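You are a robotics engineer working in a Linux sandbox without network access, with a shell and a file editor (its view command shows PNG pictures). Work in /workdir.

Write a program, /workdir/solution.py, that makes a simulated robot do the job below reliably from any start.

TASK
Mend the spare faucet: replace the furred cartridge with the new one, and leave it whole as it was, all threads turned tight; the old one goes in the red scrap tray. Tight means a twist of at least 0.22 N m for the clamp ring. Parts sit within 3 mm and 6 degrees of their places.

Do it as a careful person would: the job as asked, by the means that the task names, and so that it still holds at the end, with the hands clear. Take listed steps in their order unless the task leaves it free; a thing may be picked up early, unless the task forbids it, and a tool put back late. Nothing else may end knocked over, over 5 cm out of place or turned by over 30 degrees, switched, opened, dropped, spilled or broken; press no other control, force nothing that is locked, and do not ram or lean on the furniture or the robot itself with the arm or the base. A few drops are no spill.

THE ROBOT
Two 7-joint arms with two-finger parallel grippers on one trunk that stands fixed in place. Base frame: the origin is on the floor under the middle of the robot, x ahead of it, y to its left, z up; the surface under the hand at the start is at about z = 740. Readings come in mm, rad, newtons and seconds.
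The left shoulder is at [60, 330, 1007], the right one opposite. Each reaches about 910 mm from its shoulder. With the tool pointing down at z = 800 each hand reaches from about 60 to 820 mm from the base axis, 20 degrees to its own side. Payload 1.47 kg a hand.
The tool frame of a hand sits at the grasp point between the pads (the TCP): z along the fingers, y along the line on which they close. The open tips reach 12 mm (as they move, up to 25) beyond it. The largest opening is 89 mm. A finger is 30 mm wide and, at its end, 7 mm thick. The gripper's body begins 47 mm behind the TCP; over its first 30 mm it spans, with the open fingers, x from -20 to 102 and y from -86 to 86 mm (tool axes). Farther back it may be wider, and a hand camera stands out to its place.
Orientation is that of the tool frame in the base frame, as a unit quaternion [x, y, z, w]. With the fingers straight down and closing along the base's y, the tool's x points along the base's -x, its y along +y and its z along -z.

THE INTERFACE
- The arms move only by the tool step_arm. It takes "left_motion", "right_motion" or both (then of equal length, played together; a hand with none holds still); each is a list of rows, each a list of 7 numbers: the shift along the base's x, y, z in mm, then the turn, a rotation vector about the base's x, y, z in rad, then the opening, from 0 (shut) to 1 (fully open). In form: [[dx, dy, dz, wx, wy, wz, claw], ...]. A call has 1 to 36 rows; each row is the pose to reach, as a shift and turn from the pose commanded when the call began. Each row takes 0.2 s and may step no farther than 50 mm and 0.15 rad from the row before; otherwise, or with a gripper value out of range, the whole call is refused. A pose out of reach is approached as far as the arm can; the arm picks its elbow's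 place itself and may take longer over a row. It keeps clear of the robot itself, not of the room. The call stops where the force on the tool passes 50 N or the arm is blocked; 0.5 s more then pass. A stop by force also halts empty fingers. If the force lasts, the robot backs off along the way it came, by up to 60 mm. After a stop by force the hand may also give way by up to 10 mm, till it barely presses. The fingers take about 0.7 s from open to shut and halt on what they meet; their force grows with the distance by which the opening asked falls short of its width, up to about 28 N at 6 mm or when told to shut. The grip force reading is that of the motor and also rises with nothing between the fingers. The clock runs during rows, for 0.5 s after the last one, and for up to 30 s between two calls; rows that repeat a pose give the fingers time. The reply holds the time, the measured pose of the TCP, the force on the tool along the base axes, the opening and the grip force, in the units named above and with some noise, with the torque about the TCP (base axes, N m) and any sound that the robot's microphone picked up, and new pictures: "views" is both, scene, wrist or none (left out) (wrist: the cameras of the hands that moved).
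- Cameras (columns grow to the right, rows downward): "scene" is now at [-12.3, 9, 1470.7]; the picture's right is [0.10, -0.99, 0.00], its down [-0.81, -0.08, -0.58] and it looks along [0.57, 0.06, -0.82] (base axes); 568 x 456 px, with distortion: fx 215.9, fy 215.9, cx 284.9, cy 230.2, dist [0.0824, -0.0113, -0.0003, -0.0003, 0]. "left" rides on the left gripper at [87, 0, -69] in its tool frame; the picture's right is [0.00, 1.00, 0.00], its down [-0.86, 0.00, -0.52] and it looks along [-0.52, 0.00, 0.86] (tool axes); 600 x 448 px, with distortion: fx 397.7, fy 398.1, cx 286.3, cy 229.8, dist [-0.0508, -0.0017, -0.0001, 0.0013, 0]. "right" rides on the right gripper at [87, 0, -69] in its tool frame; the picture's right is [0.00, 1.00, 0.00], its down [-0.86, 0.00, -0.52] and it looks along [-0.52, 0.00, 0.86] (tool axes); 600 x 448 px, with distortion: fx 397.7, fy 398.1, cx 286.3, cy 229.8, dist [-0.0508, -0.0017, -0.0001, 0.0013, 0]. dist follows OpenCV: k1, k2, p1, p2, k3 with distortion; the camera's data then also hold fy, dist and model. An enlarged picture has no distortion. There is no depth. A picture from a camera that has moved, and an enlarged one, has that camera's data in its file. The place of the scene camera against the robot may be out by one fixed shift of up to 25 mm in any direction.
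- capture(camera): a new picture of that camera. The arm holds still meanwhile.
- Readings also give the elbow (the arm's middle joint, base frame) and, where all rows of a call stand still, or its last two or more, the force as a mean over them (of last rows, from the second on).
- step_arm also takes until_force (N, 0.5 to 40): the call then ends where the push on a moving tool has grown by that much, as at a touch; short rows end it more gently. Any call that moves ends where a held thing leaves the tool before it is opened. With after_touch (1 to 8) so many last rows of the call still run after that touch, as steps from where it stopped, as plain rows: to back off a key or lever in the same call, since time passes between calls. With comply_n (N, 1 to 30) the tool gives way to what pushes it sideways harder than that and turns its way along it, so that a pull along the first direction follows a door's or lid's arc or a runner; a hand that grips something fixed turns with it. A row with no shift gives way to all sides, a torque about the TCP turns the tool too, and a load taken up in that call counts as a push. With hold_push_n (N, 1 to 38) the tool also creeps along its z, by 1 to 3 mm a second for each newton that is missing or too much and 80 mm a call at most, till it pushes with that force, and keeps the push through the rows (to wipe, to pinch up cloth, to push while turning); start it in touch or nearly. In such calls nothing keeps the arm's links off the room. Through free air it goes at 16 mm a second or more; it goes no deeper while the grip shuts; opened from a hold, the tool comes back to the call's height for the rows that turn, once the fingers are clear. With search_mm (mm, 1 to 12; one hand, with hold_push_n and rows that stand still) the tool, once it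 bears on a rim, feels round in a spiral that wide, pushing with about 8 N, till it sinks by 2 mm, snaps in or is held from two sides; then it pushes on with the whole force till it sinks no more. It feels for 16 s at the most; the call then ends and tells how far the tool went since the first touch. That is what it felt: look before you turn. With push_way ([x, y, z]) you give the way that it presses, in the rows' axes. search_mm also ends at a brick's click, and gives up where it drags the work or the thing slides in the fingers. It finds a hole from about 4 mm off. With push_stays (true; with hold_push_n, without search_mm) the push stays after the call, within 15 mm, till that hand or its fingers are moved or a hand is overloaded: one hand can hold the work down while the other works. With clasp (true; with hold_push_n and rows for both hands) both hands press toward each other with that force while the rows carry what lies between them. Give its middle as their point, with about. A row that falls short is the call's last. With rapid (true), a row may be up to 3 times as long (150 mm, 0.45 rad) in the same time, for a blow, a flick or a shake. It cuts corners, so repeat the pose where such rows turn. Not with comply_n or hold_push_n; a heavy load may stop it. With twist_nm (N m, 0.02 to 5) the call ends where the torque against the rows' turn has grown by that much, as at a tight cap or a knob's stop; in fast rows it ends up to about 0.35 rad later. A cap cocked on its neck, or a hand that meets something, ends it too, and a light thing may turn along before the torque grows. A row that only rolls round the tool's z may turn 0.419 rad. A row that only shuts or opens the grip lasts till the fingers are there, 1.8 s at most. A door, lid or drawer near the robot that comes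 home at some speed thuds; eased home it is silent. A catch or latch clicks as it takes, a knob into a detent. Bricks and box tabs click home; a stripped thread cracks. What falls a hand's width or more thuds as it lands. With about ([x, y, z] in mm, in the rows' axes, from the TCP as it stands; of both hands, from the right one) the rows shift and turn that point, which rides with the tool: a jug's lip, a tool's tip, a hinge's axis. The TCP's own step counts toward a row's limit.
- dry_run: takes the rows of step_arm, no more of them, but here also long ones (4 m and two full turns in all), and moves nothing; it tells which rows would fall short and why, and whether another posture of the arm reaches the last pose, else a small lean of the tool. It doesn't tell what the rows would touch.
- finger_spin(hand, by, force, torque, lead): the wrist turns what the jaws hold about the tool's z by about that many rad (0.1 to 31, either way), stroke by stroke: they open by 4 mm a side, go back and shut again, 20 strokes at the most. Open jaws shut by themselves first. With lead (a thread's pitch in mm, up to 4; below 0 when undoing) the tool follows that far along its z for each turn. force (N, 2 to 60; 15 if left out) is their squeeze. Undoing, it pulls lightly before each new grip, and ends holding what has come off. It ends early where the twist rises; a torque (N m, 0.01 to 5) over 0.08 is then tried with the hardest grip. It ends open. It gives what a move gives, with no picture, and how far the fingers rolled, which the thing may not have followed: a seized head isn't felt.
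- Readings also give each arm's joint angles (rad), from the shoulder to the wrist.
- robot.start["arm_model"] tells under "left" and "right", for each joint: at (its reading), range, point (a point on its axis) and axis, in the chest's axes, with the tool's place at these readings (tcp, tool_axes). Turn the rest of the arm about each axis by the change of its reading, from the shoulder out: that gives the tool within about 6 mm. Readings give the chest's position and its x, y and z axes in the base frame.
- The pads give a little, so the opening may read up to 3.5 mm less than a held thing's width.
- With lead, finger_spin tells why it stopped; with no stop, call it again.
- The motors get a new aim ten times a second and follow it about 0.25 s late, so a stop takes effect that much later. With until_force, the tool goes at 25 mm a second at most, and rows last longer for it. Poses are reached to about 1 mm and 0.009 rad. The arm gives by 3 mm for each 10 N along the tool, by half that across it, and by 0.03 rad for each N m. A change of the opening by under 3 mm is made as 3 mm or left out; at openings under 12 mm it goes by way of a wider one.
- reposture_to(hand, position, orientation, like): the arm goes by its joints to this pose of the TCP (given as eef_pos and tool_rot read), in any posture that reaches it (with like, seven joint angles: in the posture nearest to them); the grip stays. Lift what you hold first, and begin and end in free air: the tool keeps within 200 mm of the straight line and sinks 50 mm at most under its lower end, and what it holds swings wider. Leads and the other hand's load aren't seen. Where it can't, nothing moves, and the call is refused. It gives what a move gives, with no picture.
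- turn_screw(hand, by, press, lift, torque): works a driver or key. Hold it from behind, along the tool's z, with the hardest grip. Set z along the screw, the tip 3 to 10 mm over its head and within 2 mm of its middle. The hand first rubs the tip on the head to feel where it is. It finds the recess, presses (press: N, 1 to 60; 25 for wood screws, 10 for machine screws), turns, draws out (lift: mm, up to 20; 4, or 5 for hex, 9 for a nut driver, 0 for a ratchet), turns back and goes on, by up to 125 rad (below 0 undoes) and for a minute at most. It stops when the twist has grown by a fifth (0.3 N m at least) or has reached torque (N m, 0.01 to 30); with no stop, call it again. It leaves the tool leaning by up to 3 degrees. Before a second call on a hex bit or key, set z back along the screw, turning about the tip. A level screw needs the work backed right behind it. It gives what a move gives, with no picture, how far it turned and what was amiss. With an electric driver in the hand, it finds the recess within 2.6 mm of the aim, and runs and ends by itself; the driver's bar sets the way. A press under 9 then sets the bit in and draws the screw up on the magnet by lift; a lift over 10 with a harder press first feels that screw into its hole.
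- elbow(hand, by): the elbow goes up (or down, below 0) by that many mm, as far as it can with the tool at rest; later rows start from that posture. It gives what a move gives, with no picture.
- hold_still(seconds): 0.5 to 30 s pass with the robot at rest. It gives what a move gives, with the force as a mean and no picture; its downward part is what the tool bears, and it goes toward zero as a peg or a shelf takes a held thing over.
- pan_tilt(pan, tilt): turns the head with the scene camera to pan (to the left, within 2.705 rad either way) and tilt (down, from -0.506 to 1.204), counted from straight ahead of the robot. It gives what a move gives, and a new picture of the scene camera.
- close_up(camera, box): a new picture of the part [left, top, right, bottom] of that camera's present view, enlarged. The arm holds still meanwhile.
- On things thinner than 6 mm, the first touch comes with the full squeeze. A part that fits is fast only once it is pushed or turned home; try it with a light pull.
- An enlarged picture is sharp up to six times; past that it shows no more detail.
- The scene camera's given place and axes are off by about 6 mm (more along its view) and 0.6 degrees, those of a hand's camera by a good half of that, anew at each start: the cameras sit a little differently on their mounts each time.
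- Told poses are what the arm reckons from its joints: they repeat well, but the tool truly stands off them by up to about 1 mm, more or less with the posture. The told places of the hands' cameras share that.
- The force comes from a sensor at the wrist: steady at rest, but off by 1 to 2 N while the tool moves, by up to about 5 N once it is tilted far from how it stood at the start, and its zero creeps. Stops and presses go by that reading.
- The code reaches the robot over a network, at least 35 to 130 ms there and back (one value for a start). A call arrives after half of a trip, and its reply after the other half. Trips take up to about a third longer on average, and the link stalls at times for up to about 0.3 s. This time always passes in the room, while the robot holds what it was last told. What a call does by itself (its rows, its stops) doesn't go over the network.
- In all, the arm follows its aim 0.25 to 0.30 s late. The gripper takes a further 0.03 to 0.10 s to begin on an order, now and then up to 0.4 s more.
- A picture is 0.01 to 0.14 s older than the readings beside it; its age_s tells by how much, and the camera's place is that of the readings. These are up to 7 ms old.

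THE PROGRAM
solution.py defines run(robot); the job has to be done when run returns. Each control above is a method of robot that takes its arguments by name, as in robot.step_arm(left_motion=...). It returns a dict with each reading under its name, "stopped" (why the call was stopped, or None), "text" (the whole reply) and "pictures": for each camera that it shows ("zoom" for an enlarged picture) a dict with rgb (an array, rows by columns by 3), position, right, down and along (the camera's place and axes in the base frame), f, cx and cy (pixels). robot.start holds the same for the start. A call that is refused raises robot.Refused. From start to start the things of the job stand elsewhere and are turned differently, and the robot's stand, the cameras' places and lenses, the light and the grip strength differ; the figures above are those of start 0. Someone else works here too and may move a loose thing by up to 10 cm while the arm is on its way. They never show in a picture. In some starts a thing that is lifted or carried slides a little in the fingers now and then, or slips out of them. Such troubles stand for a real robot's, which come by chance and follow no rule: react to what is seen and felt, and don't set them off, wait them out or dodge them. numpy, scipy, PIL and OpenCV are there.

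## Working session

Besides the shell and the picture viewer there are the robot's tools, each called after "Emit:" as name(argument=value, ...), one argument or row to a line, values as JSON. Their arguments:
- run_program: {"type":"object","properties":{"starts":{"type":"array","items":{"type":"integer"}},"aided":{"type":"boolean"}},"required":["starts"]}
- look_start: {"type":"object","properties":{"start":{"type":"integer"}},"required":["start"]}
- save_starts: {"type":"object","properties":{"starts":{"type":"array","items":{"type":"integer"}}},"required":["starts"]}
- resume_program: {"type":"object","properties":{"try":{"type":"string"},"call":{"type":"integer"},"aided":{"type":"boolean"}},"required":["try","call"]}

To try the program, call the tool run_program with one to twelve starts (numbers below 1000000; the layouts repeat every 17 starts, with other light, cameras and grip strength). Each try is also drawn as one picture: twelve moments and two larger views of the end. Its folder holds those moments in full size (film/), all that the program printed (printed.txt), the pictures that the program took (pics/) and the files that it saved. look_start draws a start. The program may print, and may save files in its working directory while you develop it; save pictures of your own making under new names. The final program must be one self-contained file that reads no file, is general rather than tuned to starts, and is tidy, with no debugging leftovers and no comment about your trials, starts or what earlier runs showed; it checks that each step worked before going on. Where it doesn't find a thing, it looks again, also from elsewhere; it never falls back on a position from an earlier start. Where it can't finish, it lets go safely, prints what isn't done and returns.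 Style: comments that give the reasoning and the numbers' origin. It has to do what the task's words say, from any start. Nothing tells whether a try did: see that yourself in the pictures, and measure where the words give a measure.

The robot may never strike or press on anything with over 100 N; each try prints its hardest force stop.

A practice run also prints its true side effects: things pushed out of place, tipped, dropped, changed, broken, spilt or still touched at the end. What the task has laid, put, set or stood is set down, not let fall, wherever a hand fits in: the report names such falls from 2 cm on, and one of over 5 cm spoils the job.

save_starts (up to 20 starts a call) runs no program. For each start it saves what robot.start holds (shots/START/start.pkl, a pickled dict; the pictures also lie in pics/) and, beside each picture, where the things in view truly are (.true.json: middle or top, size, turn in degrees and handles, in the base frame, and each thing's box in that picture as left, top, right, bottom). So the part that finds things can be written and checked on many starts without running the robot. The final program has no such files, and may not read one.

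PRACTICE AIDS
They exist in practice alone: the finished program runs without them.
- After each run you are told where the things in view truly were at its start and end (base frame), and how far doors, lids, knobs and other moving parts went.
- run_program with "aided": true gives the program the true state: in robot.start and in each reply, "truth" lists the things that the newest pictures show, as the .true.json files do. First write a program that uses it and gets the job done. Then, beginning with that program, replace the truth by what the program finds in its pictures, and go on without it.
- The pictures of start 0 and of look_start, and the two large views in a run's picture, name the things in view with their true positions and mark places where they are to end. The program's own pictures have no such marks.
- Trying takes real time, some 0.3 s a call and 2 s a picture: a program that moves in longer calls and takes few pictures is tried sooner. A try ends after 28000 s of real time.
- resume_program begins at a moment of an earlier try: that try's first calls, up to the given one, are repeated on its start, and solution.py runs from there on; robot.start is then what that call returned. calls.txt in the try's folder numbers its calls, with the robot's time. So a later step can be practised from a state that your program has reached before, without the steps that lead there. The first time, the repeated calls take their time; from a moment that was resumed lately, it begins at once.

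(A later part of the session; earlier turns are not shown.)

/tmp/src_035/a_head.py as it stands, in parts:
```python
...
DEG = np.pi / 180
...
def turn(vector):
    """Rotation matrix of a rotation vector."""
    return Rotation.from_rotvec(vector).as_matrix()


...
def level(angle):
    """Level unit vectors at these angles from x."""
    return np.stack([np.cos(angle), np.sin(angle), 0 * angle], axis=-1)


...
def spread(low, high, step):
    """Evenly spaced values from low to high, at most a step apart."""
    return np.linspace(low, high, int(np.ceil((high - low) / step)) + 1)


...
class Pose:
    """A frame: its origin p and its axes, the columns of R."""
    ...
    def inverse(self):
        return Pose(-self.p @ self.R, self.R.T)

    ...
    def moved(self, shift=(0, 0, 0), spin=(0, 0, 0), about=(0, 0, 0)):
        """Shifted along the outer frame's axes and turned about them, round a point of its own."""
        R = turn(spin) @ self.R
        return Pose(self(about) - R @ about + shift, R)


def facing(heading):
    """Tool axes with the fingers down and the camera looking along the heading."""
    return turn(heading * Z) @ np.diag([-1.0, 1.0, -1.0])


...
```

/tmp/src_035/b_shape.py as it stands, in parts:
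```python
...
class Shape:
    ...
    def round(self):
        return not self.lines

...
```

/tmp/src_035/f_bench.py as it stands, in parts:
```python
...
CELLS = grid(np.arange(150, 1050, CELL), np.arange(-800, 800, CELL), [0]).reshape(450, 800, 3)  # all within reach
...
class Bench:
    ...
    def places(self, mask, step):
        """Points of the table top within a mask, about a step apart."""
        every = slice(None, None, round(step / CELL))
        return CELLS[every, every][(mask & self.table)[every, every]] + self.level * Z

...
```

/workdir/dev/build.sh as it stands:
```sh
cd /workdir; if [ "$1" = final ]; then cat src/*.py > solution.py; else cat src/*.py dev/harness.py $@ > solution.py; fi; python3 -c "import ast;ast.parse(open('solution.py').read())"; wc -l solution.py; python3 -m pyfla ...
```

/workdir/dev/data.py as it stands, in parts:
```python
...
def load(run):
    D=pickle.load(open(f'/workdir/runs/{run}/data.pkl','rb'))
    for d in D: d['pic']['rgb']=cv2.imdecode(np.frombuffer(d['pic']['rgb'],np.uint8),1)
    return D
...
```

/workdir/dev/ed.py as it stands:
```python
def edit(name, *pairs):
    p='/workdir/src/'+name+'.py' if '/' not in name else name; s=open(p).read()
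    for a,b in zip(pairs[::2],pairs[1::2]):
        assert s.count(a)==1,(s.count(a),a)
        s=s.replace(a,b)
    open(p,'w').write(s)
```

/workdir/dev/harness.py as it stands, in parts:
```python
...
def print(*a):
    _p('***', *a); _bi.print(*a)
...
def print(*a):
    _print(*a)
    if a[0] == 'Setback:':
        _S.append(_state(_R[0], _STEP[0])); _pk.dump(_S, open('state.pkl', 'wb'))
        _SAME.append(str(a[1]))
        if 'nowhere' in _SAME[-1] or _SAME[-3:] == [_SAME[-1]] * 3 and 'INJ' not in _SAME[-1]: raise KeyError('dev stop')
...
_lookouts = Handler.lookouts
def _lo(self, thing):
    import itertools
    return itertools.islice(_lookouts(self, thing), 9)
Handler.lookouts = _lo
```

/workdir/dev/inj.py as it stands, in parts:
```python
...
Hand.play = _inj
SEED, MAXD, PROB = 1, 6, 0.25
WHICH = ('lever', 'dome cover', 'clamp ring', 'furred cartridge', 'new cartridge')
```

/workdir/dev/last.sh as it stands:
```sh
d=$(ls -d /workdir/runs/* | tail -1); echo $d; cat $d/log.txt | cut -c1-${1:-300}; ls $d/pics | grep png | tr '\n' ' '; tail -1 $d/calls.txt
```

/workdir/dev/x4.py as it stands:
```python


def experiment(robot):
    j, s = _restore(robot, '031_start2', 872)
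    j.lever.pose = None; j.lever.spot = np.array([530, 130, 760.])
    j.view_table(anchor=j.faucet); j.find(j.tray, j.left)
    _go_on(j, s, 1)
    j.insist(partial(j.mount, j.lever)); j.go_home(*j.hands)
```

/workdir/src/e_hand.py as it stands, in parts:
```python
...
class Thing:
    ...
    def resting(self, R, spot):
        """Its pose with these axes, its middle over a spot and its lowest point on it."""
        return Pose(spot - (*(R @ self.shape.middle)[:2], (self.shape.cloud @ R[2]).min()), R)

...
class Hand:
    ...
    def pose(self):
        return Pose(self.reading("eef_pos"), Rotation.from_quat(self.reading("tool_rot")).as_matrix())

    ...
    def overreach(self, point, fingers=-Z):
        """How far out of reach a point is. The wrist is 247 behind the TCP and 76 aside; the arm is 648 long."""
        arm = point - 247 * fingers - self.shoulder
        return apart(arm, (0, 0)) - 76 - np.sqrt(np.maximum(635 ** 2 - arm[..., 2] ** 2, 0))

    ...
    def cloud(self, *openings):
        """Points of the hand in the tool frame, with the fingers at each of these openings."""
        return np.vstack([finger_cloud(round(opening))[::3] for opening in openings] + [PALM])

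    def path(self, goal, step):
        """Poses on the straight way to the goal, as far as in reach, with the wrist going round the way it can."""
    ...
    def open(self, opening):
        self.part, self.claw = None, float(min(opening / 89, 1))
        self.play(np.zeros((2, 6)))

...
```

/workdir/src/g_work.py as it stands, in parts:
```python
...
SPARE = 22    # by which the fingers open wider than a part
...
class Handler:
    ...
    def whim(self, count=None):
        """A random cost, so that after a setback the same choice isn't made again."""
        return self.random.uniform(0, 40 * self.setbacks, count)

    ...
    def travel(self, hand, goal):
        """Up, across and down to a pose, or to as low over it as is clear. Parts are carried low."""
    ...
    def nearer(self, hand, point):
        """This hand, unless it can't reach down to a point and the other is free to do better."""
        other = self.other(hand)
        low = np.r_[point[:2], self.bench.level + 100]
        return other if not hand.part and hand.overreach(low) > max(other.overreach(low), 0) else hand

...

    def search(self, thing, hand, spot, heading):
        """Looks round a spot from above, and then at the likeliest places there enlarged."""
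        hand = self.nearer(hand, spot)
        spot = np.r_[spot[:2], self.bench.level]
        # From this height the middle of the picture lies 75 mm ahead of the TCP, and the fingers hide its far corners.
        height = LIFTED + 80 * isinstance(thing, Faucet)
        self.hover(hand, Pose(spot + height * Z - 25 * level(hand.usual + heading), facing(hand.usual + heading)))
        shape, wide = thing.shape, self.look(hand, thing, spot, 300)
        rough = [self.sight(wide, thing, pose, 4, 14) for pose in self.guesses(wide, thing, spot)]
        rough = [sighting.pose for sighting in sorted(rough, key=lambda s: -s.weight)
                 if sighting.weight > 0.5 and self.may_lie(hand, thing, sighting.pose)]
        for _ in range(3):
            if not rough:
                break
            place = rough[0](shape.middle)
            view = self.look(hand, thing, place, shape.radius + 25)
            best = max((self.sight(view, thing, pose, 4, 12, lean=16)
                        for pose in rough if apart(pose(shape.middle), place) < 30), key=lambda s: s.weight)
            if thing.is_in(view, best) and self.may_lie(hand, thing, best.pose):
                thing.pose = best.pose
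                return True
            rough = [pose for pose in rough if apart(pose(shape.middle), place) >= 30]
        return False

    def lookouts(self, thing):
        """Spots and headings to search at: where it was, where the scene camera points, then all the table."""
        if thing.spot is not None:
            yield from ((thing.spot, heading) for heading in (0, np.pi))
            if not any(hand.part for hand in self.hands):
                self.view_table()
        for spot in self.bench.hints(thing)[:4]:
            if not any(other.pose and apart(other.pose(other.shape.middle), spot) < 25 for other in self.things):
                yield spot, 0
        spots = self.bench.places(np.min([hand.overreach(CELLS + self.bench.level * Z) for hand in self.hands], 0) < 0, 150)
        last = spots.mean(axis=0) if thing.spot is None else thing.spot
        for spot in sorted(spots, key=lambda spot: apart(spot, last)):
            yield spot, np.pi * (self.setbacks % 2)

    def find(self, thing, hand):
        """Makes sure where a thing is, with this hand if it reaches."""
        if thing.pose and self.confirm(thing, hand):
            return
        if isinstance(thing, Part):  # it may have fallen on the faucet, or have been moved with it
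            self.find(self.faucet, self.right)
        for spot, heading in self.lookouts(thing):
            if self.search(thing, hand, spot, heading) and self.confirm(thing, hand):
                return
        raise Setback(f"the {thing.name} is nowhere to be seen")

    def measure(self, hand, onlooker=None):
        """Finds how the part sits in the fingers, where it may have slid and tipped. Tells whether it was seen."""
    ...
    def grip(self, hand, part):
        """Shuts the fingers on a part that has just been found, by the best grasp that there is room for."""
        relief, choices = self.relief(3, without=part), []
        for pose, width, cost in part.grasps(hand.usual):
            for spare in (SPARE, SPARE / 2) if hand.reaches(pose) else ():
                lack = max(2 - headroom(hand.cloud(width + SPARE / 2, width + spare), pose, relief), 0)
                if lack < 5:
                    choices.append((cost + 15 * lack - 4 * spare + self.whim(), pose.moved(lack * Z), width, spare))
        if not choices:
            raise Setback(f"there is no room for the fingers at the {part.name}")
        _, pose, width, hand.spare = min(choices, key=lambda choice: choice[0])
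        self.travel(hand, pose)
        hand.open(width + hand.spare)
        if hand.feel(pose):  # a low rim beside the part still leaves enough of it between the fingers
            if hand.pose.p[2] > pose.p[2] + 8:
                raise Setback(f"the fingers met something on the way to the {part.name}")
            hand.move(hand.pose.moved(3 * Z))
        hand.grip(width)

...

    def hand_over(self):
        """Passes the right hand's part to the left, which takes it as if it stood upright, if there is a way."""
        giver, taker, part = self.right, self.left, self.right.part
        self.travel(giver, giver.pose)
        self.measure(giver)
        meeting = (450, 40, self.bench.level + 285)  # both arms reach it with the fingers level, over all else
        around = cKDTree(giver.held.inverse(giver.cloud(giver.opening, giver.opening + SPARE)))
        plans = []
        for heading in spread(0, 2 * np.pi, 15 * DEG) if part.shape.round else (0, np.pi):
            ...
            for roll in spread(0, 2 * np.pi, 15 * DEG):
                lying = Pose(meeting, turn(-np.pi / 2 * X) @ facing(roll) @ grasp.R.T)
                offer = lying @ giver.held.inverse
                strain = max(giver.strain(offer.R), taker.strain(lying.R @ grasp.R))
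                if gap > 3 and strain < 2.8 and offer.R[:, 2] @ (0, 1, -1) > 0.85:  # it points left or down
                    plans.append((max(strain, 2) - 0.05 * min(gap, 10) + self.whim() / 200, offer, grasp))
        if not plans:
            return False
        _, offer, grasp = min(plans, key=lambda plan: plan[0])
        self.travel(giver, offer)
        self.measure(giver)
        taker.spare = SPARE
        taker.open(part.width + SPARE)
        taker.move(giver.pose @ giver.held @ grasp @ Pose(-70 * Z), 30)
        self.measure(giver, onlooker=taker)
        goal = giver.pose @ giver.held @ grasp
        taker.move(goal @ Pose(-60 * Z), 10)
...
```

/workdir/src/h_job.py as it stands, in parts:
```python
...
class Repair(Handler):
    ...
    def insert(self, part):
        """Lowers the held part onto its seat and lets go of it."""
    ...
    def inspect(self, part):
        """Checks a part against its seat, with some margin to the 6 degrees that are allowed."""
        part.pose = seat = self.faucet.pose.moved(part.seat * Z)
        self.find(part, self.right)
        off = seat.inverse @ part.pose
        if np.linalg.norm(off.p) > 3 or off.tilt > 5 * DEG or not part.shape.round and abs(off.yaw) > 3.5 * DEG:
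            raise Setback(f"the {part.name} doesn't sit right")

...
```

```bash
cd /workdir; python3 - <<'E'
import sys; sys.path.insert(0,'dev')
from ed import edit
s=open('src/g_work.py').read()
a=s.index('    def hand_over(self):'); b=s.index('        _, offer, grasp = min(plans')
s=s[:a]+'''    def meetings(self, part, held, width):
        """Ways to pass on a part that the right hand holds so: a cost, that hand's pose, and the left one's grasp."""
        giver, taker = self.right, self.left
        place = (450, 40, self.bench.level + 285)  # both arms reach it with the fingers level, over all else
        around = cKDTree(held.inverse(giver.cloud(width, width + SPARE)))
        for heading in spread(0, 2 * np.pi, 15 * DEG) if part.shape.round else (0, np.pi):
            grasp = part.grasp(heading)
            gap = around.query(grasp(taker.cloud(part.width, part.width + SPARE)), distance_upper_bound=10)[0].min()
            for roll in spread(0, 2 * np.pi, 15 * DEG) if gap > 3 else ():
                taking = Pose(place, turn(-np.pi / 2 * X) @ facing(roll))
                offer = taking @ Pose(R=grasp.R.T) @ held.inverse
                strain = max(giver.strain(offer.R), taker.strain(taking.R))
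                if strain < 2.8 and offer.R[:, 2] @ (0, 1, -1) > 0.85:  # the right hand points left or down
                    yield max(strain, 2) - 0.05 * min(gap, 10) + self.whim() / 200, offer, grasp

    def hand_over(self):
        """Passes the right hand's part to the left, which takes it as if it stood upright, if there is a way."""
        giver, taker, part = self.right, self.left, self.right.part
        self.travel(giver, giver.pose)
        self.measure(giver)
        plans = list(self.meetings(part, giver.held, giver.opening))
        if not plans:
            return False
'''+s[b:]
open('src/g_work.py','w').write(s)
edit('g_work','''        _, pose, width, hand.spare = min(choices, key=lambda choice: choice[0])
''','''        choices.sort(key=lambda choice: choice[0])
        if hand is self.right and part.pose.tilt > np.pi / 4:  # the left hand will have to get at it too
            choices = [(cost, pose, width, spare) for cost, pose, width, spare in choices[:30]
                       if any(self.meetings(part, pose.inverse @ part.pose, width))] or choices
        _, pose, width, hand.spare = choices[0]
''')
E
cat > dev/t35.py <<'E'
exec(open('/workdir/dev/vt.py').read())
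import sys,collections,time,inspect
class Rb: start=pickle.load(open('/workdir/shots/3/start.pkl','rb'))
j=Repair(Rb); g=np.random.default_rng(0)
class Done(Exception): pass
def tr(hand,pose):
    L=inspect.currentframe().f_back.f_locals; raise Done(pose,L['width'],L['choices'][0][0])
j.travel=tr
for part in [j.lever,j.new,j.ring,j.dome]:
    for ri,rest in enumerate(part.rests[1:]):
      for yaw in (0.1,1.7,3.2,4.7):
        part.pose=part.resting(turn(yaw*Z)@rest,np.array([500,-50,740.])); t=time.time()
        try: j.grip(j.right,part)
        except Done as e: pose,w,c=e.args
        held=pose.inverse@part.pose; t=time.time()-t
        print(part.name,ri+1,yaw,f'cost {c:.0f} w {w:.0f} tcp',held.inverse.p.round(),[len(list(j.meetings(part,held.moved(s),w))) for s in ((0,0,0),(0,0,8),(2,0,-2),(-2,0,-2))],f'{t:.1f}s')
      part.pose=None
E
time python3 dev/t35.py
```

```text
lever 1 0.1 cost 23 w 17 tcp [56.  0.  1.] [44, 44, 44, 44] 0.1s
lever 1 1.7 cost 23 w 17 tcp [56.  0.  1.] [44, 44, 44, 44] 0.1s
lever 1 3.2 cost 23 w 17 tcp [56. -0.  1.] [44, 44, 44, 44] 0.1s
lever 1 4.7 cost 23 w 17 tcp [56. -0.  1.] [44, 44, 44, 44] 0.1s
lever 2 0.1 cost 100 w 7 tcp [ 61. -19.  22.] [4, 4, 4, 4] 0.2s
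lever 2 1.7 cost 100 w 7 tcp [ 61. -19.  22.] [4, 4, 4, 4] 0.2s
lever 2 3.2 cost 100 w 7 tcp [ 61. -19.  22.] [4, 4, 4, 4] 0.2s
lever 2 4.7 cost 100 w 7 tcp [ 61. -19.  22.] [4, 4, 4, 4] 0.2s
lever 3 0.1 cost 100 w 7 tcp [61. 19. 22.] [4, 4, 4, 4] 0.2s
lever 3 1.7 cost 100 w 7 tcp [61. 19. 22.] [4, 4, 4, 4] 0.2s
lever 3 3.2 cost 100 w 7 tcp [61. 19. 22.] [4, 4, 4, 4] 0.2s
lever 3 4.7 cost 100 w 7 tcp [61. 19. 22.] [4, 4, 4, 4] 0.2s
new cartridge 1 0.1 cost 12 w 35 tcp [-13.  -0.  17.] [120, 120, 120, 120] 1.0s
new cartridge 1 1.7 cost 12 w 35 tcp [-13.  -0.  17.] [120, 120, 120, 120] 1.1s
new cartridge 1 3.2 cost 12 w 35 tcp [-13.   0.  17.] [120, 120, 120, 120] 1.1s
new cartridge 1 4.7 cost 12 w 35 tcp [-13.   0.  17.] [120, 120, 120, 120] 1.1s
clamp ring 1 0.1 cost 12 w 47 tcp [ 0.  0. -8.] [120, 100, 100, 100] 0.3s
clamp ring 1 1.7 cost 12 w 47 tcp [ 0.  0. -8.] [100, 80, 80, 80] 0.3s
clamp ring 1 3.2 cost 12 w 47 tcp [ 0.  0. -8.] [140, 140, 120, 100] 0.3s
clamp ring 1 4.7 cost 12 w 47 tcp [ 0.  0. -8.] [126, 126, 126, 126] 0.3s
clamp ring 2 0.1 cost 12 w 47 tcp [-11.  -0.   8.] [9, 9, 0, 9] 1.0s
clamp ring 2 1.7 cost 12 w 47 tcp [-11.  -0.   8.] [9, 9, 0, 9] 1.0s
clamp ring 2 3.2 cost 12 w 47 tcp [-11.   0.   8.] [9, 9, 0, 9] 1.0s
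clamp ring 2 4.7 cost 12 w 47 tcp [-11.   0.   8.] [9, 9, 0, 9] 1.0s
dome cover 1 0.1 cost 12 w 54 tcp [-0. -0. -0.] [180, 180, 160, 160] 0.3s
dome cover 1 1.7 cost 12 w 54 tcp [-0.  0. -0.] [160, 160, 160, 160] 0.3s
dome cover 1 3.2 cost 12 w 54 tcp [ 0.  0. -0.] [160, 160, 140, 140] 0.3s
dome cover 1 4.7 cost 12 w 54 tcp [ 0.  0. -0.] [126, 126, 126, 126] 0.3s
dome cover 2 0.1 cost 81 w 54 tcp [-14.   0.   3.] [13, 13, 13, 13] 1.2s
dome cover 2 1.7 cost 81 w 54 tcp [-14.   0.   3.] [13, 13, 13, 13] 1.2s
dome cover 2 3.2 cost 81 w 54 tcp [-14.  -0.   3.] [13, 13, 13, 13] 1.1s
dome cover 2 4.7 cost 81 w 54 tcp [-14.   0.   3.] [13, 13, 13, 13] 1.2s
real	0m27.288s
user	0m26.825s
sys	0m0.130s
```

```bash
cd /workdir; bash dev/build.sh dev/x4.py
```

```text
1631 solution.py
```

Emit:
resume_program(
  try="031_start2",
  call=372,
  aided=true,
)

```text
start 2: the program ran to its end; ended at 1476 s after 217 calls; force stops 0; side effects: none; picture: runs/036_start2/film.png
truly, at the start (base frame, mm): spare faucet middle [630.0, -94.0, 790.0], turned -91.0 degrees; new cartridge middle [593.0, -342.0, 783.0], turned -105.0 degrees; dome cover middle [631.0, -59.0, 844.0], turned -91.0 degrees; faucet lever middle [630.0, -92.0, 878.0], turned -91.0 degrees; scrap tray top [681.0, 249.0, 744.0], turned -90.0 degrees
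truly, at the end (base frame, mm): spare faucet middle [630.0, -94.0, 790.0], turned -91.0 degrees; new cartridge middle [593.0, -342.0, 783.0], turned -105.0 degrees; dome cover middle [631.0, -59.0, 844.0], turned -91.0 degrees; faucet lever middle [630.0, -92.0, 878.0], turned -91.0 degrees; scrap tray top [681.0, 249.0, 744.0], turned -90.0 degrees; white parts tray middle [592.0, -383.0, 747.0], turned -105.0 degrees
Setback: the lever slipped out of the fingers
```

```bash
cd /workdir; bash dev/last.sh 220
```

```text
/workdir/runs/036_start2
[886] search scrap tray at [703.5 250. ] 0 True err [-0.2 -0.9 -0.1] yaw 0.0 0.97/326 cpu 2.3
[890] confirm scrap tray True [679.2 248.5 738.1] err [-1.8 -0.5 -1.9] yaw 0.1 q [ 0.4  0.6 -0.4] 0.79/326 cpu 0.2
[905] confirm faucet True [632.3 -59.3 741. ] err [ 1.7 -0.3  1. ] tilt 0.0/0 yaw 0.0 q [0.1 0.6 0.5] 0.60/797 cpu 0.6
[908] search lever at [530. 130.] 0 False  0.19/305!c0.01 cpu 14.4
[929] search lever at [530. 130.] 3 False  cpu 12.8
[956] search lever at [600. 100.] 0 False  cpu 13.0
[972] search lever at [450. 100.] 0 False  cpu 12.9
[993] search lever at [600. 250.] 0 True err [-0.4 -1.1  0.3] tilt 90.0/89 yaw -0.2 0.54/388 cpu 14.5
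[1017] confirm lever True [539.2 181.9 759.3] err [ 2.3 -0.4  0.3] tilt 90.0/89 yaw -0.2 q [0.7 1.1 0.3] 0.56/425 cpu 0.5
[1038] grip left lever at [553.2 178.6 772.5] hd 257 lean 0 w 28.1 spare 22 cpu 0.1
[1046] measure lever  True tcp-in-part [ 1.1 14.7 12.6] lean 89.5 err [ 0.9 -1.3  0.1] tilt 89.7/90 yaw 0.8 0.44/239 cpu 1.4
[1053] set_down left at [497.9  20.  804.1] cpu 1.5
[1068] confirm lever True [485.3  19.2 759.3] err [1.8 0.7 0.3] tilt 90.0/89 yaw 0.0 q [0.4 0.5 0.4] 0.55/425 cpu 0.4
[1080] grip right lever at [509.1  82.2 770.7] hd -91 lean 18 w 8.0 spare 22 cpu 0.2
[1083] measure lever  False tcp-in-part [61.6 19.1 22.7] lean 90.1 err [-0.1  0.7  7.8] tilt 90.2/90 yaw 0.0 0.36/99!c0.00 cpu 1.1
[1089] measure lever  False tcp-in-part [61.6 19.1 22.7] lean 90.1 err [ 4.3 -1.1  5.8] tilt 90.2/90 yaw -0.1 0.56/75!c0.00 cpu 1.1
[1099] measure lever ONLOOKER True tcp-in-part [65.  21.1 20.6] lean 89.3 err [1.5 1.8 0.1] tilt 88.8/90 yaw 1.0 0.67/356 cpu 1.5
[1114] hand_over True cpu 3.7
[1125] *** Setback: the lever slipped out of the fingers
[1150] confirm faucet True [631.8 -59.4 740.7] err [ 1.2 -0.4  0.7] tilt 0.0/0 yaw 0.0 q [0.4 0.6 0.1] 0.62/794 cpu 0.5
[1153] search lever at [499.7  50.1] 0 False  cpu 10.6
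[1170] search lever at [499.7  50.1] 3 False  0.17/306!c0.00 cpu 11.3
[1197] search lever at [525.4 214.8] 0 False  0.26/379!c0.00 0.36/339!c0.00 cpu 11.8
[1218] search lever at [450. 100.] 3 False  0.22/318!c0.00 cpu 11.1
[1230] search lever at [450. -50.] 3 False  cpu 10.5
[1242] search lever at [600. 100.] 3 False  0.12/465!c0.00 cpu 10.2
[1254] search lever at [600. -50.] 3 False  cpu 11.0
[1267] search lever at [450. 250.] 3 True err [ 3.1 -0.6  0.3] tilt 90.0/89 yaw -1.4 0.42/333 cpu 11.3
[1286] confirm lever True [494.  218.5 759.3] err [ 1.  -0.6  0.3] tilt 90.0/89 yaw -0.1 q [0.6 1.3 1.1] 0.70/421 cpu 0.3
[1314] grip left lever at [476.8 276.4 767.4] hd 265 lean 0 w 8.0 spare 22 cpu 0.1
[1321] measure lever  False tcp-in-part [ 54.7 -14.9  22.3] lean 89.9 err [-0.3 -0.4  0.1] tilt 90.1/90 yaw -0.0 0.60/111 cpu 1.0
[1328] set_down left at [541.8 123.  797.6] cpu 1.1
[1342] confirm lever True [565.1  66.4 759.3] err [ 1.1 -0.8  0.3] tilt 90.0/89 yaw -0.0 q [0.6 0.8 0.2] 0.65/419 cpu 0.4
[1353] grip right lever at [543.  142.5 767.5] hd -90 lean 0 w 8.0 spare 22 cpu 0.2
[1356] measure lever  False tcp-in-part [ 74.5 -17.4  22.1] lean 90.0 err [ 0.3 -0.6 -0.1] tilt 90.0/90 yaw -0.0 0.42/36!c0.00 cpu 1.1
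[1362] measure lever  False tcp-in-part [ 74.5 -17.4  22.1] lean 90.0 err [-0.2  0.   0.5] tilt 90.2/90 yaw 0.3 0.30/98!c0.00 cpu 1.1
[1375] measure lever ONLOOKER True tcp-in-part [ 75.6 -19.3  21. ] lean 90.4 err [-0.3  1.5 -2.6] tilt 90.2/90 yaw -0.6 0.70/386 cpu 1.5
[1390] hand_over True cpu 3.9
[1405] measure lever  True tcp-in-part [-0.2 -1.9 26.2] lean 0.1 err [1.6 0.7 1.3] tilt 0.0/1 yaw 0.4 0.60/236 cpu 1.3
[1413] set_down left at [527.7 113.3 797.4] cpu 1.5
[1428] confirm lever True [529.2 112.5 740.3] err [0.7 0.5 0.3] tilt 0.0/0 yaw 0.1 q [0.5 0.7 0.3] 0.73/427 cpu 0.4
[1436] grip right lever at [529.1 112.6 766.9] hd -91 lean 0 w 37.6 spare 22 cpu 0.1
[1445] confirm faucet True [632.  -59.3 741. ] err [ 1.4 -0.3  1. ] tilt 0.0/0 yaw 0.0 q [0.2 0.5 0.2] 0.62/797 cpu 0.4
[1447] measure lever  True tcp-in-part [-0.5  0.2 26.3] lean 0.3 err [1.1 0.2 1. ] tilt 0.4/0 yaw 0.2 0.65/266 cpu 1.4
[1456]    STOP stopped in row 3 (right hand): it sank and bears again, or is held from two sides; the commanded pose is now the measured one
[1457] insert lever off seat [ 0.5 -0.3  0.8] cpu 1.9
[1465]     step_arm ['heard: snap']
[1469] press lever [631.7 -58.5 976.1] cpu 0.0
[1473] confirm lever True [631.9 -59.4 865. ] err [ 1.2 -0.4  1. ] tilt 0.0/0 yaw -0.2 q [0.2 0.5 0.2] 0.76/453 cpu 0.3
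[1473] inspect lever off [ 0.1 -0.1  0. ] tilt 0.0 yaw -0.2 cpu 0.3
[1476] END cpu 191.063285132
426_zoom.png 429_scene.png 431_zoom.png 432_zoom.png 434_zoom.png 438_scene.png 440_zoom.png 442_zoom.png 443_zoom.png 446_zoom.png 450_scene.png 452_zoom.png 454_zoom.png 458_zoom.png 459_zoom.png 464_zoom.png 477_zoom.png 488_zoom.png 496_zoom.png 499_zoom.png 503_zoom.png 521_scene.png 525_zoom.png 527_zoom.png 530_zoom.png 531_zoom.png 535_scene.png 539_zoom.png 540_zoom.png 541_zoom.png 545_zoom.png 546_zoom.png 548_zoom.png 550_zoom.png 551_zoom.png 554_zoom.png 556_zoom.png 557_zoom.png 560_zoom.png 575_zoom.png 585_zoom.png 593_zoom.png 596_zoom.png 601_zoom.png 612_zoom.png 624_zoom.png 633_zoom.png 635_zoom.png 650_zoom.png 589 1476.2 s step_arm
```

```bash
cd /workdir/runs/036_start2; grep -n ' 11[0-3][0-9]\.[0-9] s' calls.txt | cut -c1-200 | head -30; ls film; head -c 600 printed.txt; python3 - <<'E'
import cv2,numpy as np
ims=[cv2.resize(cv2.imread(f'pics/{n}.png'),(600,448)) for n in ('499_zoom','503_zoom','521_scene','593_zoom','596_zoom','601_zoom')]
cv2.imwrite('/workdir/dev/m.png',np.vstack([np.hstack(ims[:3]),np.hstack(ims[3:])]))
E
```

```text
447:447 1101.7 s step_arm
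448:448 1108.2 s step_arm
449:449 1109.8 s step_arm
450:450 1111.0 s step_arm
451:451 1114.0 s step_arm
452:452 1117.4 s step_arm
453:453 1119.4 s reposture_to
454:454 1123.6 s step_arm
455:455 1124.7 s step_arm
456:456 1127.3 s hold_still
457:457 1128.5 s step_arm
458:458 1131.5 s step_arm
459:459 1132.3 s step_arm
460:460 1137.0 s step_arm
461:461 1138.2 s step_arm
00_872s.png
01_880s.png
02_946s.png
03_949s.png
04_1006s.png
05_1061s.png
06_1141s.png
07_1190s.png
08_1254s.png
09_1321s.png
10_1465s.png
11_1476s.png
Setback: the lever slipped out of the fingers
```

View /workdir/dev/m.png

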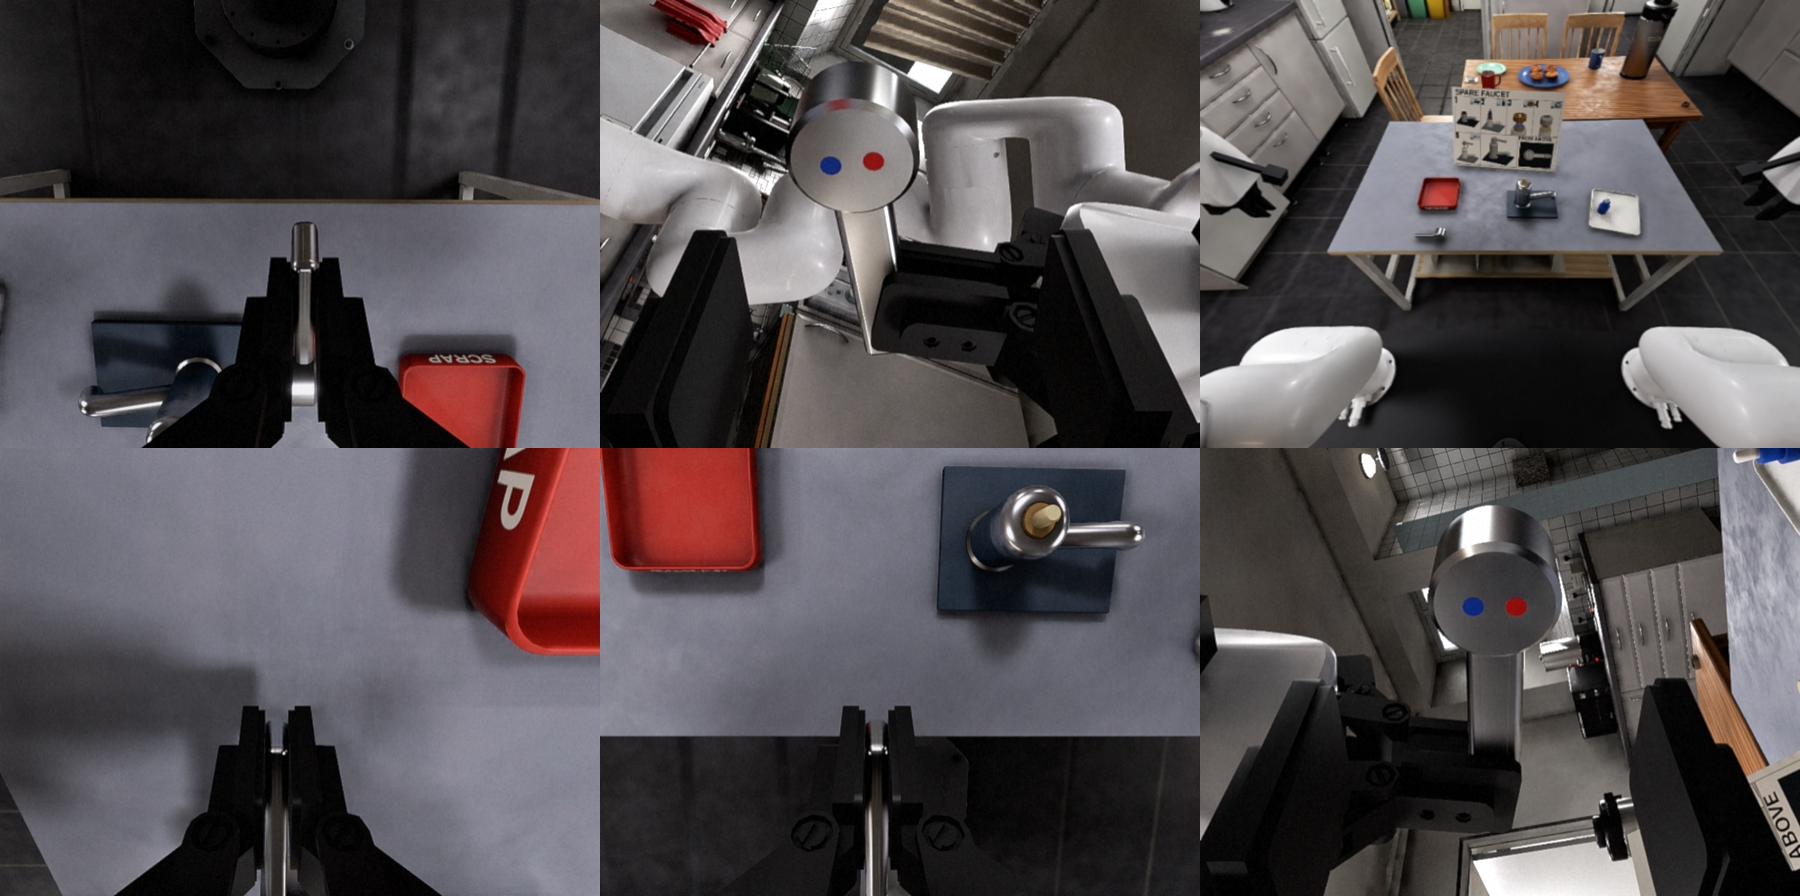

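```bash
cd /workdir; python3 - <<'E'
import sys; sys.path.insert(0,'dev')
from ed import edit
edit('g_work',
'''        place = (450, 40, self.bench.level + 285)  # both arms reach it with the fingers level, over all else
''','''        # Both arms reach this with the fingers level, over the faucet's top and away from the table's edge.
        place = (np.clip(self.faucet.spot[0] - 70, 450, 550), 40, self.bench.level + 285)
''',
'''    def search(self, thing, hand, spot, heading):
        """Looks round a spot from above, and then at the likeliest places there enlarged."""
        hand = self.nearer(hand, spot)
        spot = np.r_[spot[:2], self.bench.level]
''','''    def search(self, thing, hand, spot, quarters):
        """Looks round a spot, facing so many quarter turns outward, and then at the likeliest places enlarged."""
        hand = self.nearer(hand, spot)
        spot, heading = np.r_[spot[:2], self.bench.level], quarters * hand.usual
''',
'''25 * level(hand.usual + heading), facing(hand.usual + heading)))''','''25 * level(heading), facing(heading)))''',
'''            yield from ((thing.spot, heading) for heading in (0, np.pi))
''','''            yield from product([thing.spot], (1, -1))
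''',
'''                yield spot, 0
''','''                yield from product([spot], (1, 2))
''',
'''        spots = self.bench.places(np.min([hand.overreach(CELLS + self.bench.level * Z) for hand in self.hands], 0) < 0, 150)
''','''        in_reach = np.any([hand.overreach(CELLS + self.bench.level * Z) < 0 for hand in self.hands], axis=0)
        spots = self.bench.places(in_reach, 150)
''',
'''            yield spot, np.pi * (self.setbacks % 2)
''','''            yield spot, (-1, 2, 1)[self.setbacks % 3]
''',
'''        for spot, heading in self.lookouts(thing):
            if self.search(thing, hand, spot, heading) and''','''        for spot, quarters in self.lookouts(thing):
            if self.search(thing, hand, spot, quarters) and''')
edit('dev/inj.py','SEED, MAXD, PROB = 1, 6, 0.25','SEED, MAXD, PROB = 2, 5, 0.25')
edit('dev/harness.py','itertools.islice(_lookouts(self, thing), 9)','itertools.islice(_lookouts(self, thing), 14)')
E
bash dev/build.sh dev/inj.py
```

```text
1649 solution.py
```

Emit:
run_program(
  starts=[1,5,8,10],
  aided=true,
)

```text
start 1: the program ran to its end; ended at 475 s after 240 calls; force stops 0; side effects: spare ring on the floor; picture: runs/037_start1/film.png
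truly, at the start (base frame, mm): spare faucet middle [538.0, -4.0, 790.0], turned -65.0 degrees; new cartridge middle [538.0, -235.0, 783.0], turned -128.0 degrees; dome cover middle [523.0, 27.0, 844.0], turned -65.0 degrees; faucet lever middle [537.0, -3.0, 878.0], turned -65.0 degrees; scrap tray top [524.0, 364.0, 744.0], turned -83.0 degrees; white parts tray middle [521.0, -273.0, 747.0], turned -128.0 degrees
truly, at the end (base frame, mm): spare faucet middle [538.0, -4.0, 790.0], turned -65.0 degrees; new cartridge middle [538.0, -235.0, 783.0], turned -128.0 degrees; dome cover middle [401.0, -101.0, 755.0], turned 68.0 degrees; faucet lever middle [431.0, 159.0, 754.0], turned -91.0 degrees; furred cartridge middle [524.0, 27.0, 845.0], turned -65.0 degrees; scrap tray top [524.0, 364.0, 744.0], turned -83.0 degrees; red scrap tray middle [524.0, 364.0, 755.0], turned -83.0 degrees
Setback: INJECTED drop of the dome cover at [522.   93.6 929.4]
Setback: INJECTED drop of the clamp ring at [ 380.4 -180.3  929. ]
Setback: INJECTED drop of the clamp ring at [ 415.1 -103.1  928.1]
Setback: the clamp ring is nowhere to be seen
EXC 
  File "solution.py", line 1604, in print
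    if 'nowhere' in _SAME[-1] or _SAME[-3:] == [_SAME[-1]] * 3 and 'INJ' not in _SAME[-1]: raise KeyError('dev stop')
                                                                                           ^^^^^^^^^^^^^^^^^^^^^^^^^^
KeyError: 'dev stop'

start 5: the program ran to its end; ended at 674 s after 376 calls; force stops 0; side effects: none; picture: runs/037_start5/film.png
truly, at the start (base frame, mm): spare faucet middle [552.0, -102.0, 790.0], turned -93.0 degrees; new cartridge middle [493.0, -357.0, 783.0], turned -78.0 degrees; dome cover middle [554.0, -67.0, 844.0], turned -93.0 degrees; faucet lever middle [553.0, -100.0, 878.0], turned -93.0 degrees; scrap tray top [506.0, 246.0, 744.0], turned -89.0 degrees; red scrap tray middle [506.0, 246.0, 755.0], turned -89.0 degrees
truly, at the end (base frame, mm): spare faucet middle [552.0, -102.0, 790.0], turned -93.0 degrees; dome cover middle [554.0, -67.0, 844.0], turned -120.0 degrees; faucet lever middle [552.0, -100.0, 878.0], turned -94.0 degrees; furred cartridge middle [506.0, 244.0, 783.0], turned -109.0 degrees; scrap tray top [506.0, 246.0, 744.0], turned -89.0 degrees; white parts tray middle [511.0, -394.0, 747.0], turned -78.0 degrees; red scrap tray middle [506.0, 246.0, 755.0], turned -89.0 degrees
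Setback: INJECTED drop of the furred cartridge at [554.1 -67.6 923.4]
Setback: INJECTED drop of the dome cover at [554.1 -68.1 928.4]

start 8: the program ran to its end; ended at 1171 s after 600 calls; force stops 0; side effects: none; picture: runs/037_start8/film.png
truly, at the start (base frame, mm): spare faucet middle [535.0, 3.0, 790.0], turned -77.0 degrees; new cartridge middle [512.0, -253.0, 783.0], turned -64.0 degrees; dome cover middle [527.0, 37.0, 844.0], turned -77.0 degrees; faucet lever middle [535.0, 5.0, 878.0], turned -77.0 degrees; scrap tray top [535.0, 356.0, 744.0], turned -93.0 degrees; white parts tray middle [538.0, -284.0, 747.0], turned -64.0 degrees
truly, at the end (base frame, mm): spare faucet middle [535.0, 3.0, 790.0], turned -75.0 degrees; new cartridge middle [526.0, 37.0, 845.0], turned -65.0 degrees; dome cover middle [526.0, 37.0, 844.0], turned -77.0 degrees; faucet lever middle [535.0, 5.0, 878.0], turned -74.0 degrees; furred cartridge middle [534.0, 360.0, 761.0], turned 0.0 degrees; scrap tray top [536.0, 356.0, 744.0], turned -93.0 degrees; red scrap tray middle [536.0, 356.0, 755.0], turned -93.0 degrees; white parts tray middle [538.0, -284.0, 747.0], turned -64.0 degrees
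Setback: INJECTED drop of the lever at [491.4  93.5 929.3]
Setback: INJECTED drop of the lever at [374.4 120.1 844.1]
Setback: INJECTED drop of the clamp ring at [528.3  37.5 920.1]
Setback: INJECTED drop of the furred cartridge at [488.8 311.6 852.4]
Setback: the fingers shut to 0 mm instead of 35
Setback: INJECTED drop of the new cartridge at [522.7 -61.8 922.7]

start 10: the program ran to its end; ended at 915 s after 509 calls; force stops 0; side effects: cartridge new was dropped, not set down; spare ring was dropped, not set down; picture: runs/037_start10/film.png
truly, at the start (base frame, mm): spare faucet middle [527.0, -178.0, 790.0], turned -104.0 degrees; new cartridge middle [418.0, -369.0, 783.0], turned -98.0 degrees; dome cover middle [536.0, -144.0, 844.0], turned -104.0 degrees; faucet lever middle [527.0, -176.0, 878.0], turned -104.0 degrees; scrap tray top [532.0, 210.0, 744.0], turned -107.0 degrees; red scrap tray middle [532.0, 210.0, 755.0], turned -107.0 degrees; white parts tray middle [423.0, -410.0, 747.0], turned -98.0 degrees
truly, at the end (base frame, mm): spare faucet middle [527.0, -178.0, 790.0], turned -104.0 degrees; dome cover middle [536.0, -144.0, 844.0], turned -105.0 degrees; faucet lever middle [527.0, -176.0, 878.0], turned -104.0 degrees; furred cartridge middle [532.0, 209.0, 783.0], turned -104.0 degrees; scrap tray top [532.0, 210.0, 744.0], turned -107.0 degrees; white parts tray middle [423.0, -410.0, 747.0], turned -98.0 degrees
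Setback: INJECTED drop of the clamp ring at [461.5 -92.9 929.5]
Setback: INJECTED drop of the new cartridge at [ 419.1 -369.8  912.3]
Setback: INJECTED drop of the new cartridge at [ 536.8 -144.1  924.2]
Setback: INJECTED drop of the clamp ring at [ 472.8 -183.6  938.6]
```

```bash
cd /workdir; for d in runs/037_*; do echo == $d; grep '\*\*\*\|search\|False\|hand_over\|EXC\|END\|STOP\|ONLOOK' $d/log.txt | cut -c1-190; done
```

```text
== runs/037_start1
[21] search faucet at [526.  24.] 1 True err [ 5.9 -3.1 -6.3] tilt 0.0/0 yaw 5.2 0.42/1146 cpu 6.1
[84] search scrap tray at [535.4 370.2] 1 True err [-1.2  0.9 -5.9] yaw 0.2 0.77/326 cpu 2.0
[99] search new cartridge at [ 560.9 -245. ] 1 True err [0.1 0.6 1.1] tilt 0.9/0 0.67/303 cpu 5.5
[164] *** Setback: INJECTED drop of the dome cover at [522.   93.6 929.4]
[186] search dome cover at [522.3  93.7] 1 True err [0.  0.1 1.4] tilt 180.0/180 0.81/424 cpu 8.9
[296] *** Setback: INJECTED drop of the clamp ring at [ 380.4 -180.3  929. ]
[319] search clamp ring at [ 380.4 -180.2] 1 True err [0.6 0.2 1.4] tilt 0.0/0 0.70/230 cpu 4.9
[342] *** Setback: INJECTED drop of the clamp ring at [ 415.1 -103.1  928.1]
[365] search clamp ring at [ 415.3 -102.9] 1 False  cpu 1.8
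[372] search clamp ring at [ 415.3 -102.9] -1 False  cpu 1.9
[387] search clamp ring at [605.1  23.3] 1 False  cpu 3.3
[394] search clamp ring at [605.1  23.3] 2 False  0.41/176!c0.54 cpu 3.8
[400] search clamp ring at [450. -50.] 1 False  0.54/178!c0.24 cpu 4.3
[406] search clamp ring at [ 450. -200.] 1 False  cpu 1.5
[409] search clamp ring at [600. -50.] 1 True err [-4862.5  1936.4   820.8] tilt 0.0/90 0.58/170 cpu 4.3
[422] confirm clamp ring False   q [ 1.1  0.5 -0.6] 0.28/178!c0.37 0.29/167!c0.43 cpu 0.3
[429] search clamp ring at [450. 100.] 1 True err [-4882.5  1954.8   822. ] tilt 0.0/90 0.45/212 cpu 4.1
[443] confirm clamp ring False   q [ 1.2  0.5 -0.6] 0.46/187 0.11/217!c0.02 cpu 0.3
[450] search clamp ring at [ 600. -200.] 1 False  cpu 1.4
[453] search clamp ring at [ 450. -350.] 1 False  cpu 1.5
[458] search clamp ring at [600. 100.] 1 False  0.36/174!c0.58 cpu 4.2
[466] search clamp ring at [ 600. -350.] 1 False  cpu 1.5
[469] search clamp ring at [ 750. -200.] 1 False  cpu 1.5
[475] search clamp ring at [450. 250.] 1 False  cpu 1.6
[475] *** Setback: the clamp ring is nowhere to be seen
[475] EXC Traceback (most recent call last):
[475] END cpu 100.67643662
== runs/037_start10
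[22] search faucet at [ 518. -152.] 1 True err [-1.3  0.3 -0.2] tilt 0.0/0 yaw -0.5 0.57/1134 cpu 5.8
[87] search scrap tray at [552.1 209.4] 1 True err [-2.4 -0.9  1. ] yaw -0.4 0.93/326 cpu 2.1
[102] search new cartridge at [ 440.5 -385.2] 1 True err [ 0.5 -0.2  0.6] tilt 0.0/0 0.65/295 cpu 5.8
[247] *** Setback: INJECTED drop of the clamp ring at [461.5 -92.9 929.5]
[271] search clamp ring at [461.5 -92.9] 1 True err [0.1 1.4 1.1] tilt 0.0/0 0.65/234 cpu 6.8
[404] *** Setback: INJECTED drop of the new cartridge at [ 419.1 -369.8  912.3]
[427] search new cartridge at [ 418.8 -369.7] 1 True err [ 0.3 -0.1  0.4] tilt 0.0/0 0.66/299 cpu 4.7
[450] *** Setback: INJECTED drop of the new cartridge at [ 536.8 -144.1  924.2]
[473] search new cartridge at [ 536.2 -143.6] 1 False  0.36/302!c0.12 cpu 5.9
[485] search new cartridge at [ 536.2 -143.6] -1 False  0.34/273!c0.00 cpu 5.2
[503] search new cartridge at [ 656.8 -283.6] 1 True err [ 0.2  0.8 -0.6] tilt 90.0/90 0.60/212 cpu 4.4
[525] measure new cartridge  False tcp-in-part [-16.4   0.2  23.7] lean 71.9 err [-0.   0.3 -0. ] tilt 90.0/90 0.54/122 cpu 0.3
[525] hand_over False cpu 0.3
[537] measure new cartridge  False tcp-in-part [-16.4   0.2  23.7] lean 71.9 err [-0.  -0.8  0.5] tilt 89.8/90 0.52/118 cpu 0.3
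[557] measure new cartridge  False tcp-in-part [-13.3   0.9  16.5] lean 89.8 err [-0.7 -0.7 -0.2] tilt 90.0/90 0.67/137 cpu 0.2
[566] measure new cartridge  False tcp-in-part [-13.3   0.9  16.5] lean 89.8 err [0.8 1.4 0.4] tilt 89.9/90 0.70/139 cpu 0.2
[572] measure new cartridge ONLOOKER True tcp-in-part [-13.1  -0.8  14.9] lean 89.8 err [-1.2  3.2  0.2] tilt 90.0/90 0.67/273 cpu 0.3
[586] hand_over True cpu 1.0
[672] *** Setback: INJECTED drop of the clamp ring at [ 472.8 -183.6  938.6]
[694] search clamp ring at [ 473.4 -183.4] 1 True err [ 0.7  0.2 -0.1] tilt 0.0/0 0.70/235 cpu 6.9
[915] END cpu 101.606426844
== runs/037_start5
[20] search faucet at [534. -56.] 1 True err [-1.7 -2.5 -0.3] tilt 0.0/0 yaw -0.3 0.59/1147 cpu 6.3
[86] search scrap tray at [525.9 252.4] 1 True err [-2.   1.5 -3. ] yaw -0.2 0.83/326 cpu 2.0
[101] search new cartridge at [ 509.8 -366.1] 1 True err [-0.3  0.1  1.5] tilt 0.6/0 0.70/301 cpu 6.0
[280] *** Setback: INJECTED drop of the furred cartridge at [554.1 -67.6 923.4]
[304] search furred cartridge at [553.9 -67.1] 1 True err [ 0.2 -0.5  1.5] tilt 0.0/0 0.67/248 cpu 6.3
[542] *** Setback: INJECTED drop of the dome cover at [554.1 -68.1 928.4]
[562] search dome cover at [553.9 -68. ] 1 True err [0.1 0.1 1.5] tilt 0.0/0 0.86/181 cpu 6.3
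[674] END cpu 65.687566146
== runs/037_start8
[22] search faucet at [502.  40.] 1 True err [-6.1 -3.1 -3.8] tilt 0.0/0 yaw -0.2 0.49/1127 cpu 5.2
[87] search scrap tray at [553.3 357.6] 1 True err [-1.2 -1.8 -1.8] yaw 0.1 0.95/326 cpu 1.9
[102] search new cartridge at [ 531.1 -250.1] 1 True err [ 0.5  0.7 -0.7] tilt 0.0/0 0.63/300 cpu 5.1
[127] *** Setback: INJECTED drop of the lever at [491.4  93.5 929.3]
[151] search lever at [496.5  60.6] 1 True err [54.6 38.5  0.1] tilt 0.0/0 yaw -179.7 0.59/454 cpu 14.5
[184] *** Setback: INJECTED drop of the lever at [374.4 120.1 844.1]
[210] search lever at [402.  137.7] 1 False  0.20/277!c0.00 0.13/285!c0.00 cpu 12.2
[228] search lever at [402.  137.7] -1 True err [1.1 7.4 6.9] tilt 90.0/89 yaw -0.9 0.39/303 cpu 12.0
[271] measure lever  False tcp-in-part [ 61.1 -19.7  21.8] lean 89.8 err [0.5 1.  7.5] tilt 89.9/90 yaw 0.0 0.55/122 cpu 1.2
[389] *** Setback: INJECTED drop of the clamp ring at [528.3  37.5 920.1]
[413] search clamp ring at [528.3  37.5] 1 True err [1.3 2.2 1.9] tilt 0.0/0 0.68/167 cpu 4.2
[524] *** Setback: INJECTED drop of the furred cartridge at [488.8 311.6 852.4]
[564] search furred cartridge at [488.4 312.2] 1 True err [-1.3 -1.1 -1.2] tilt 90.0/90 0.49/142 cpu 4.5
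[586] *** Setback: the fingers shut to 0 mm instead of 35
[625] confirm furred cartridge False   q [ 0.4  0.  -0.1] 0.08/310!c0.09 0.09/208!c0.00 cpu 0.3
[647] search furred cartridge at [455.8 212. ] 1 True err [-0.9 -2.1 -0.2] tilt 90.0/90 0.60/303 cpu 4.2
[715] *** Setback: INJECTED drop of the new cartridge at [522.7 -61.8 922.7]
[741] search new cartridge at [522.7 -62.1] 1 True err [0.6 0.1 1.7] tilt 90.0/90 0.61/231 cpu 6.4
[766] measure new cartridge  False tcp-in-part [-12.7  -0.2  17.2] lean 90.1 err [1.  0.8 0.9] tilt 90.0/90 0.64/143 cpu 0.2
[774] measure new cartridge  False tcp-in-part [-12.7  -0.2  17.2] lean 90.1 err [-0.2 -0.2  0.8] tilt 89.7/90 0.58/140 cpu 0.3
[780] measure new cartridge ONLOOKER True tcp-in-part [-12.6  -0.5  17. ] lean 90.3 err [-0.5 -0.5  0.5] tilt 90.0/90 0.67/273 cpu 0.3
[794] hand_over True cpu 1.1
[1034] measure lever  False tcp-in-part [ 60.9 -19.4  22.2] lean 90.1 err [ 0.9  0.1 -0.4] tilt 89.9/90 yaw -0.3 0.52/99 cpu 0.9
[1042] measure lever  False tcp-in-part [ 60.9 -19.4  22.2] lean 90.1 err [ 0.7  0.6 -0.4] tilt 90.0/90 yaw -0.3 0.51/116 cpu 0.9
[1056] measure lever ONLOOKER True tcp-in-part [ 61.5 -20.9  22.9] lean 90.1 err [ 0.2 -0.7 -2.5] tilt 90.0/90 yaw -0.3 0.63/372 cpu 1.2
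[1071] hand_over True cpu 3.0
[1171] END cpu 133.768409042
```

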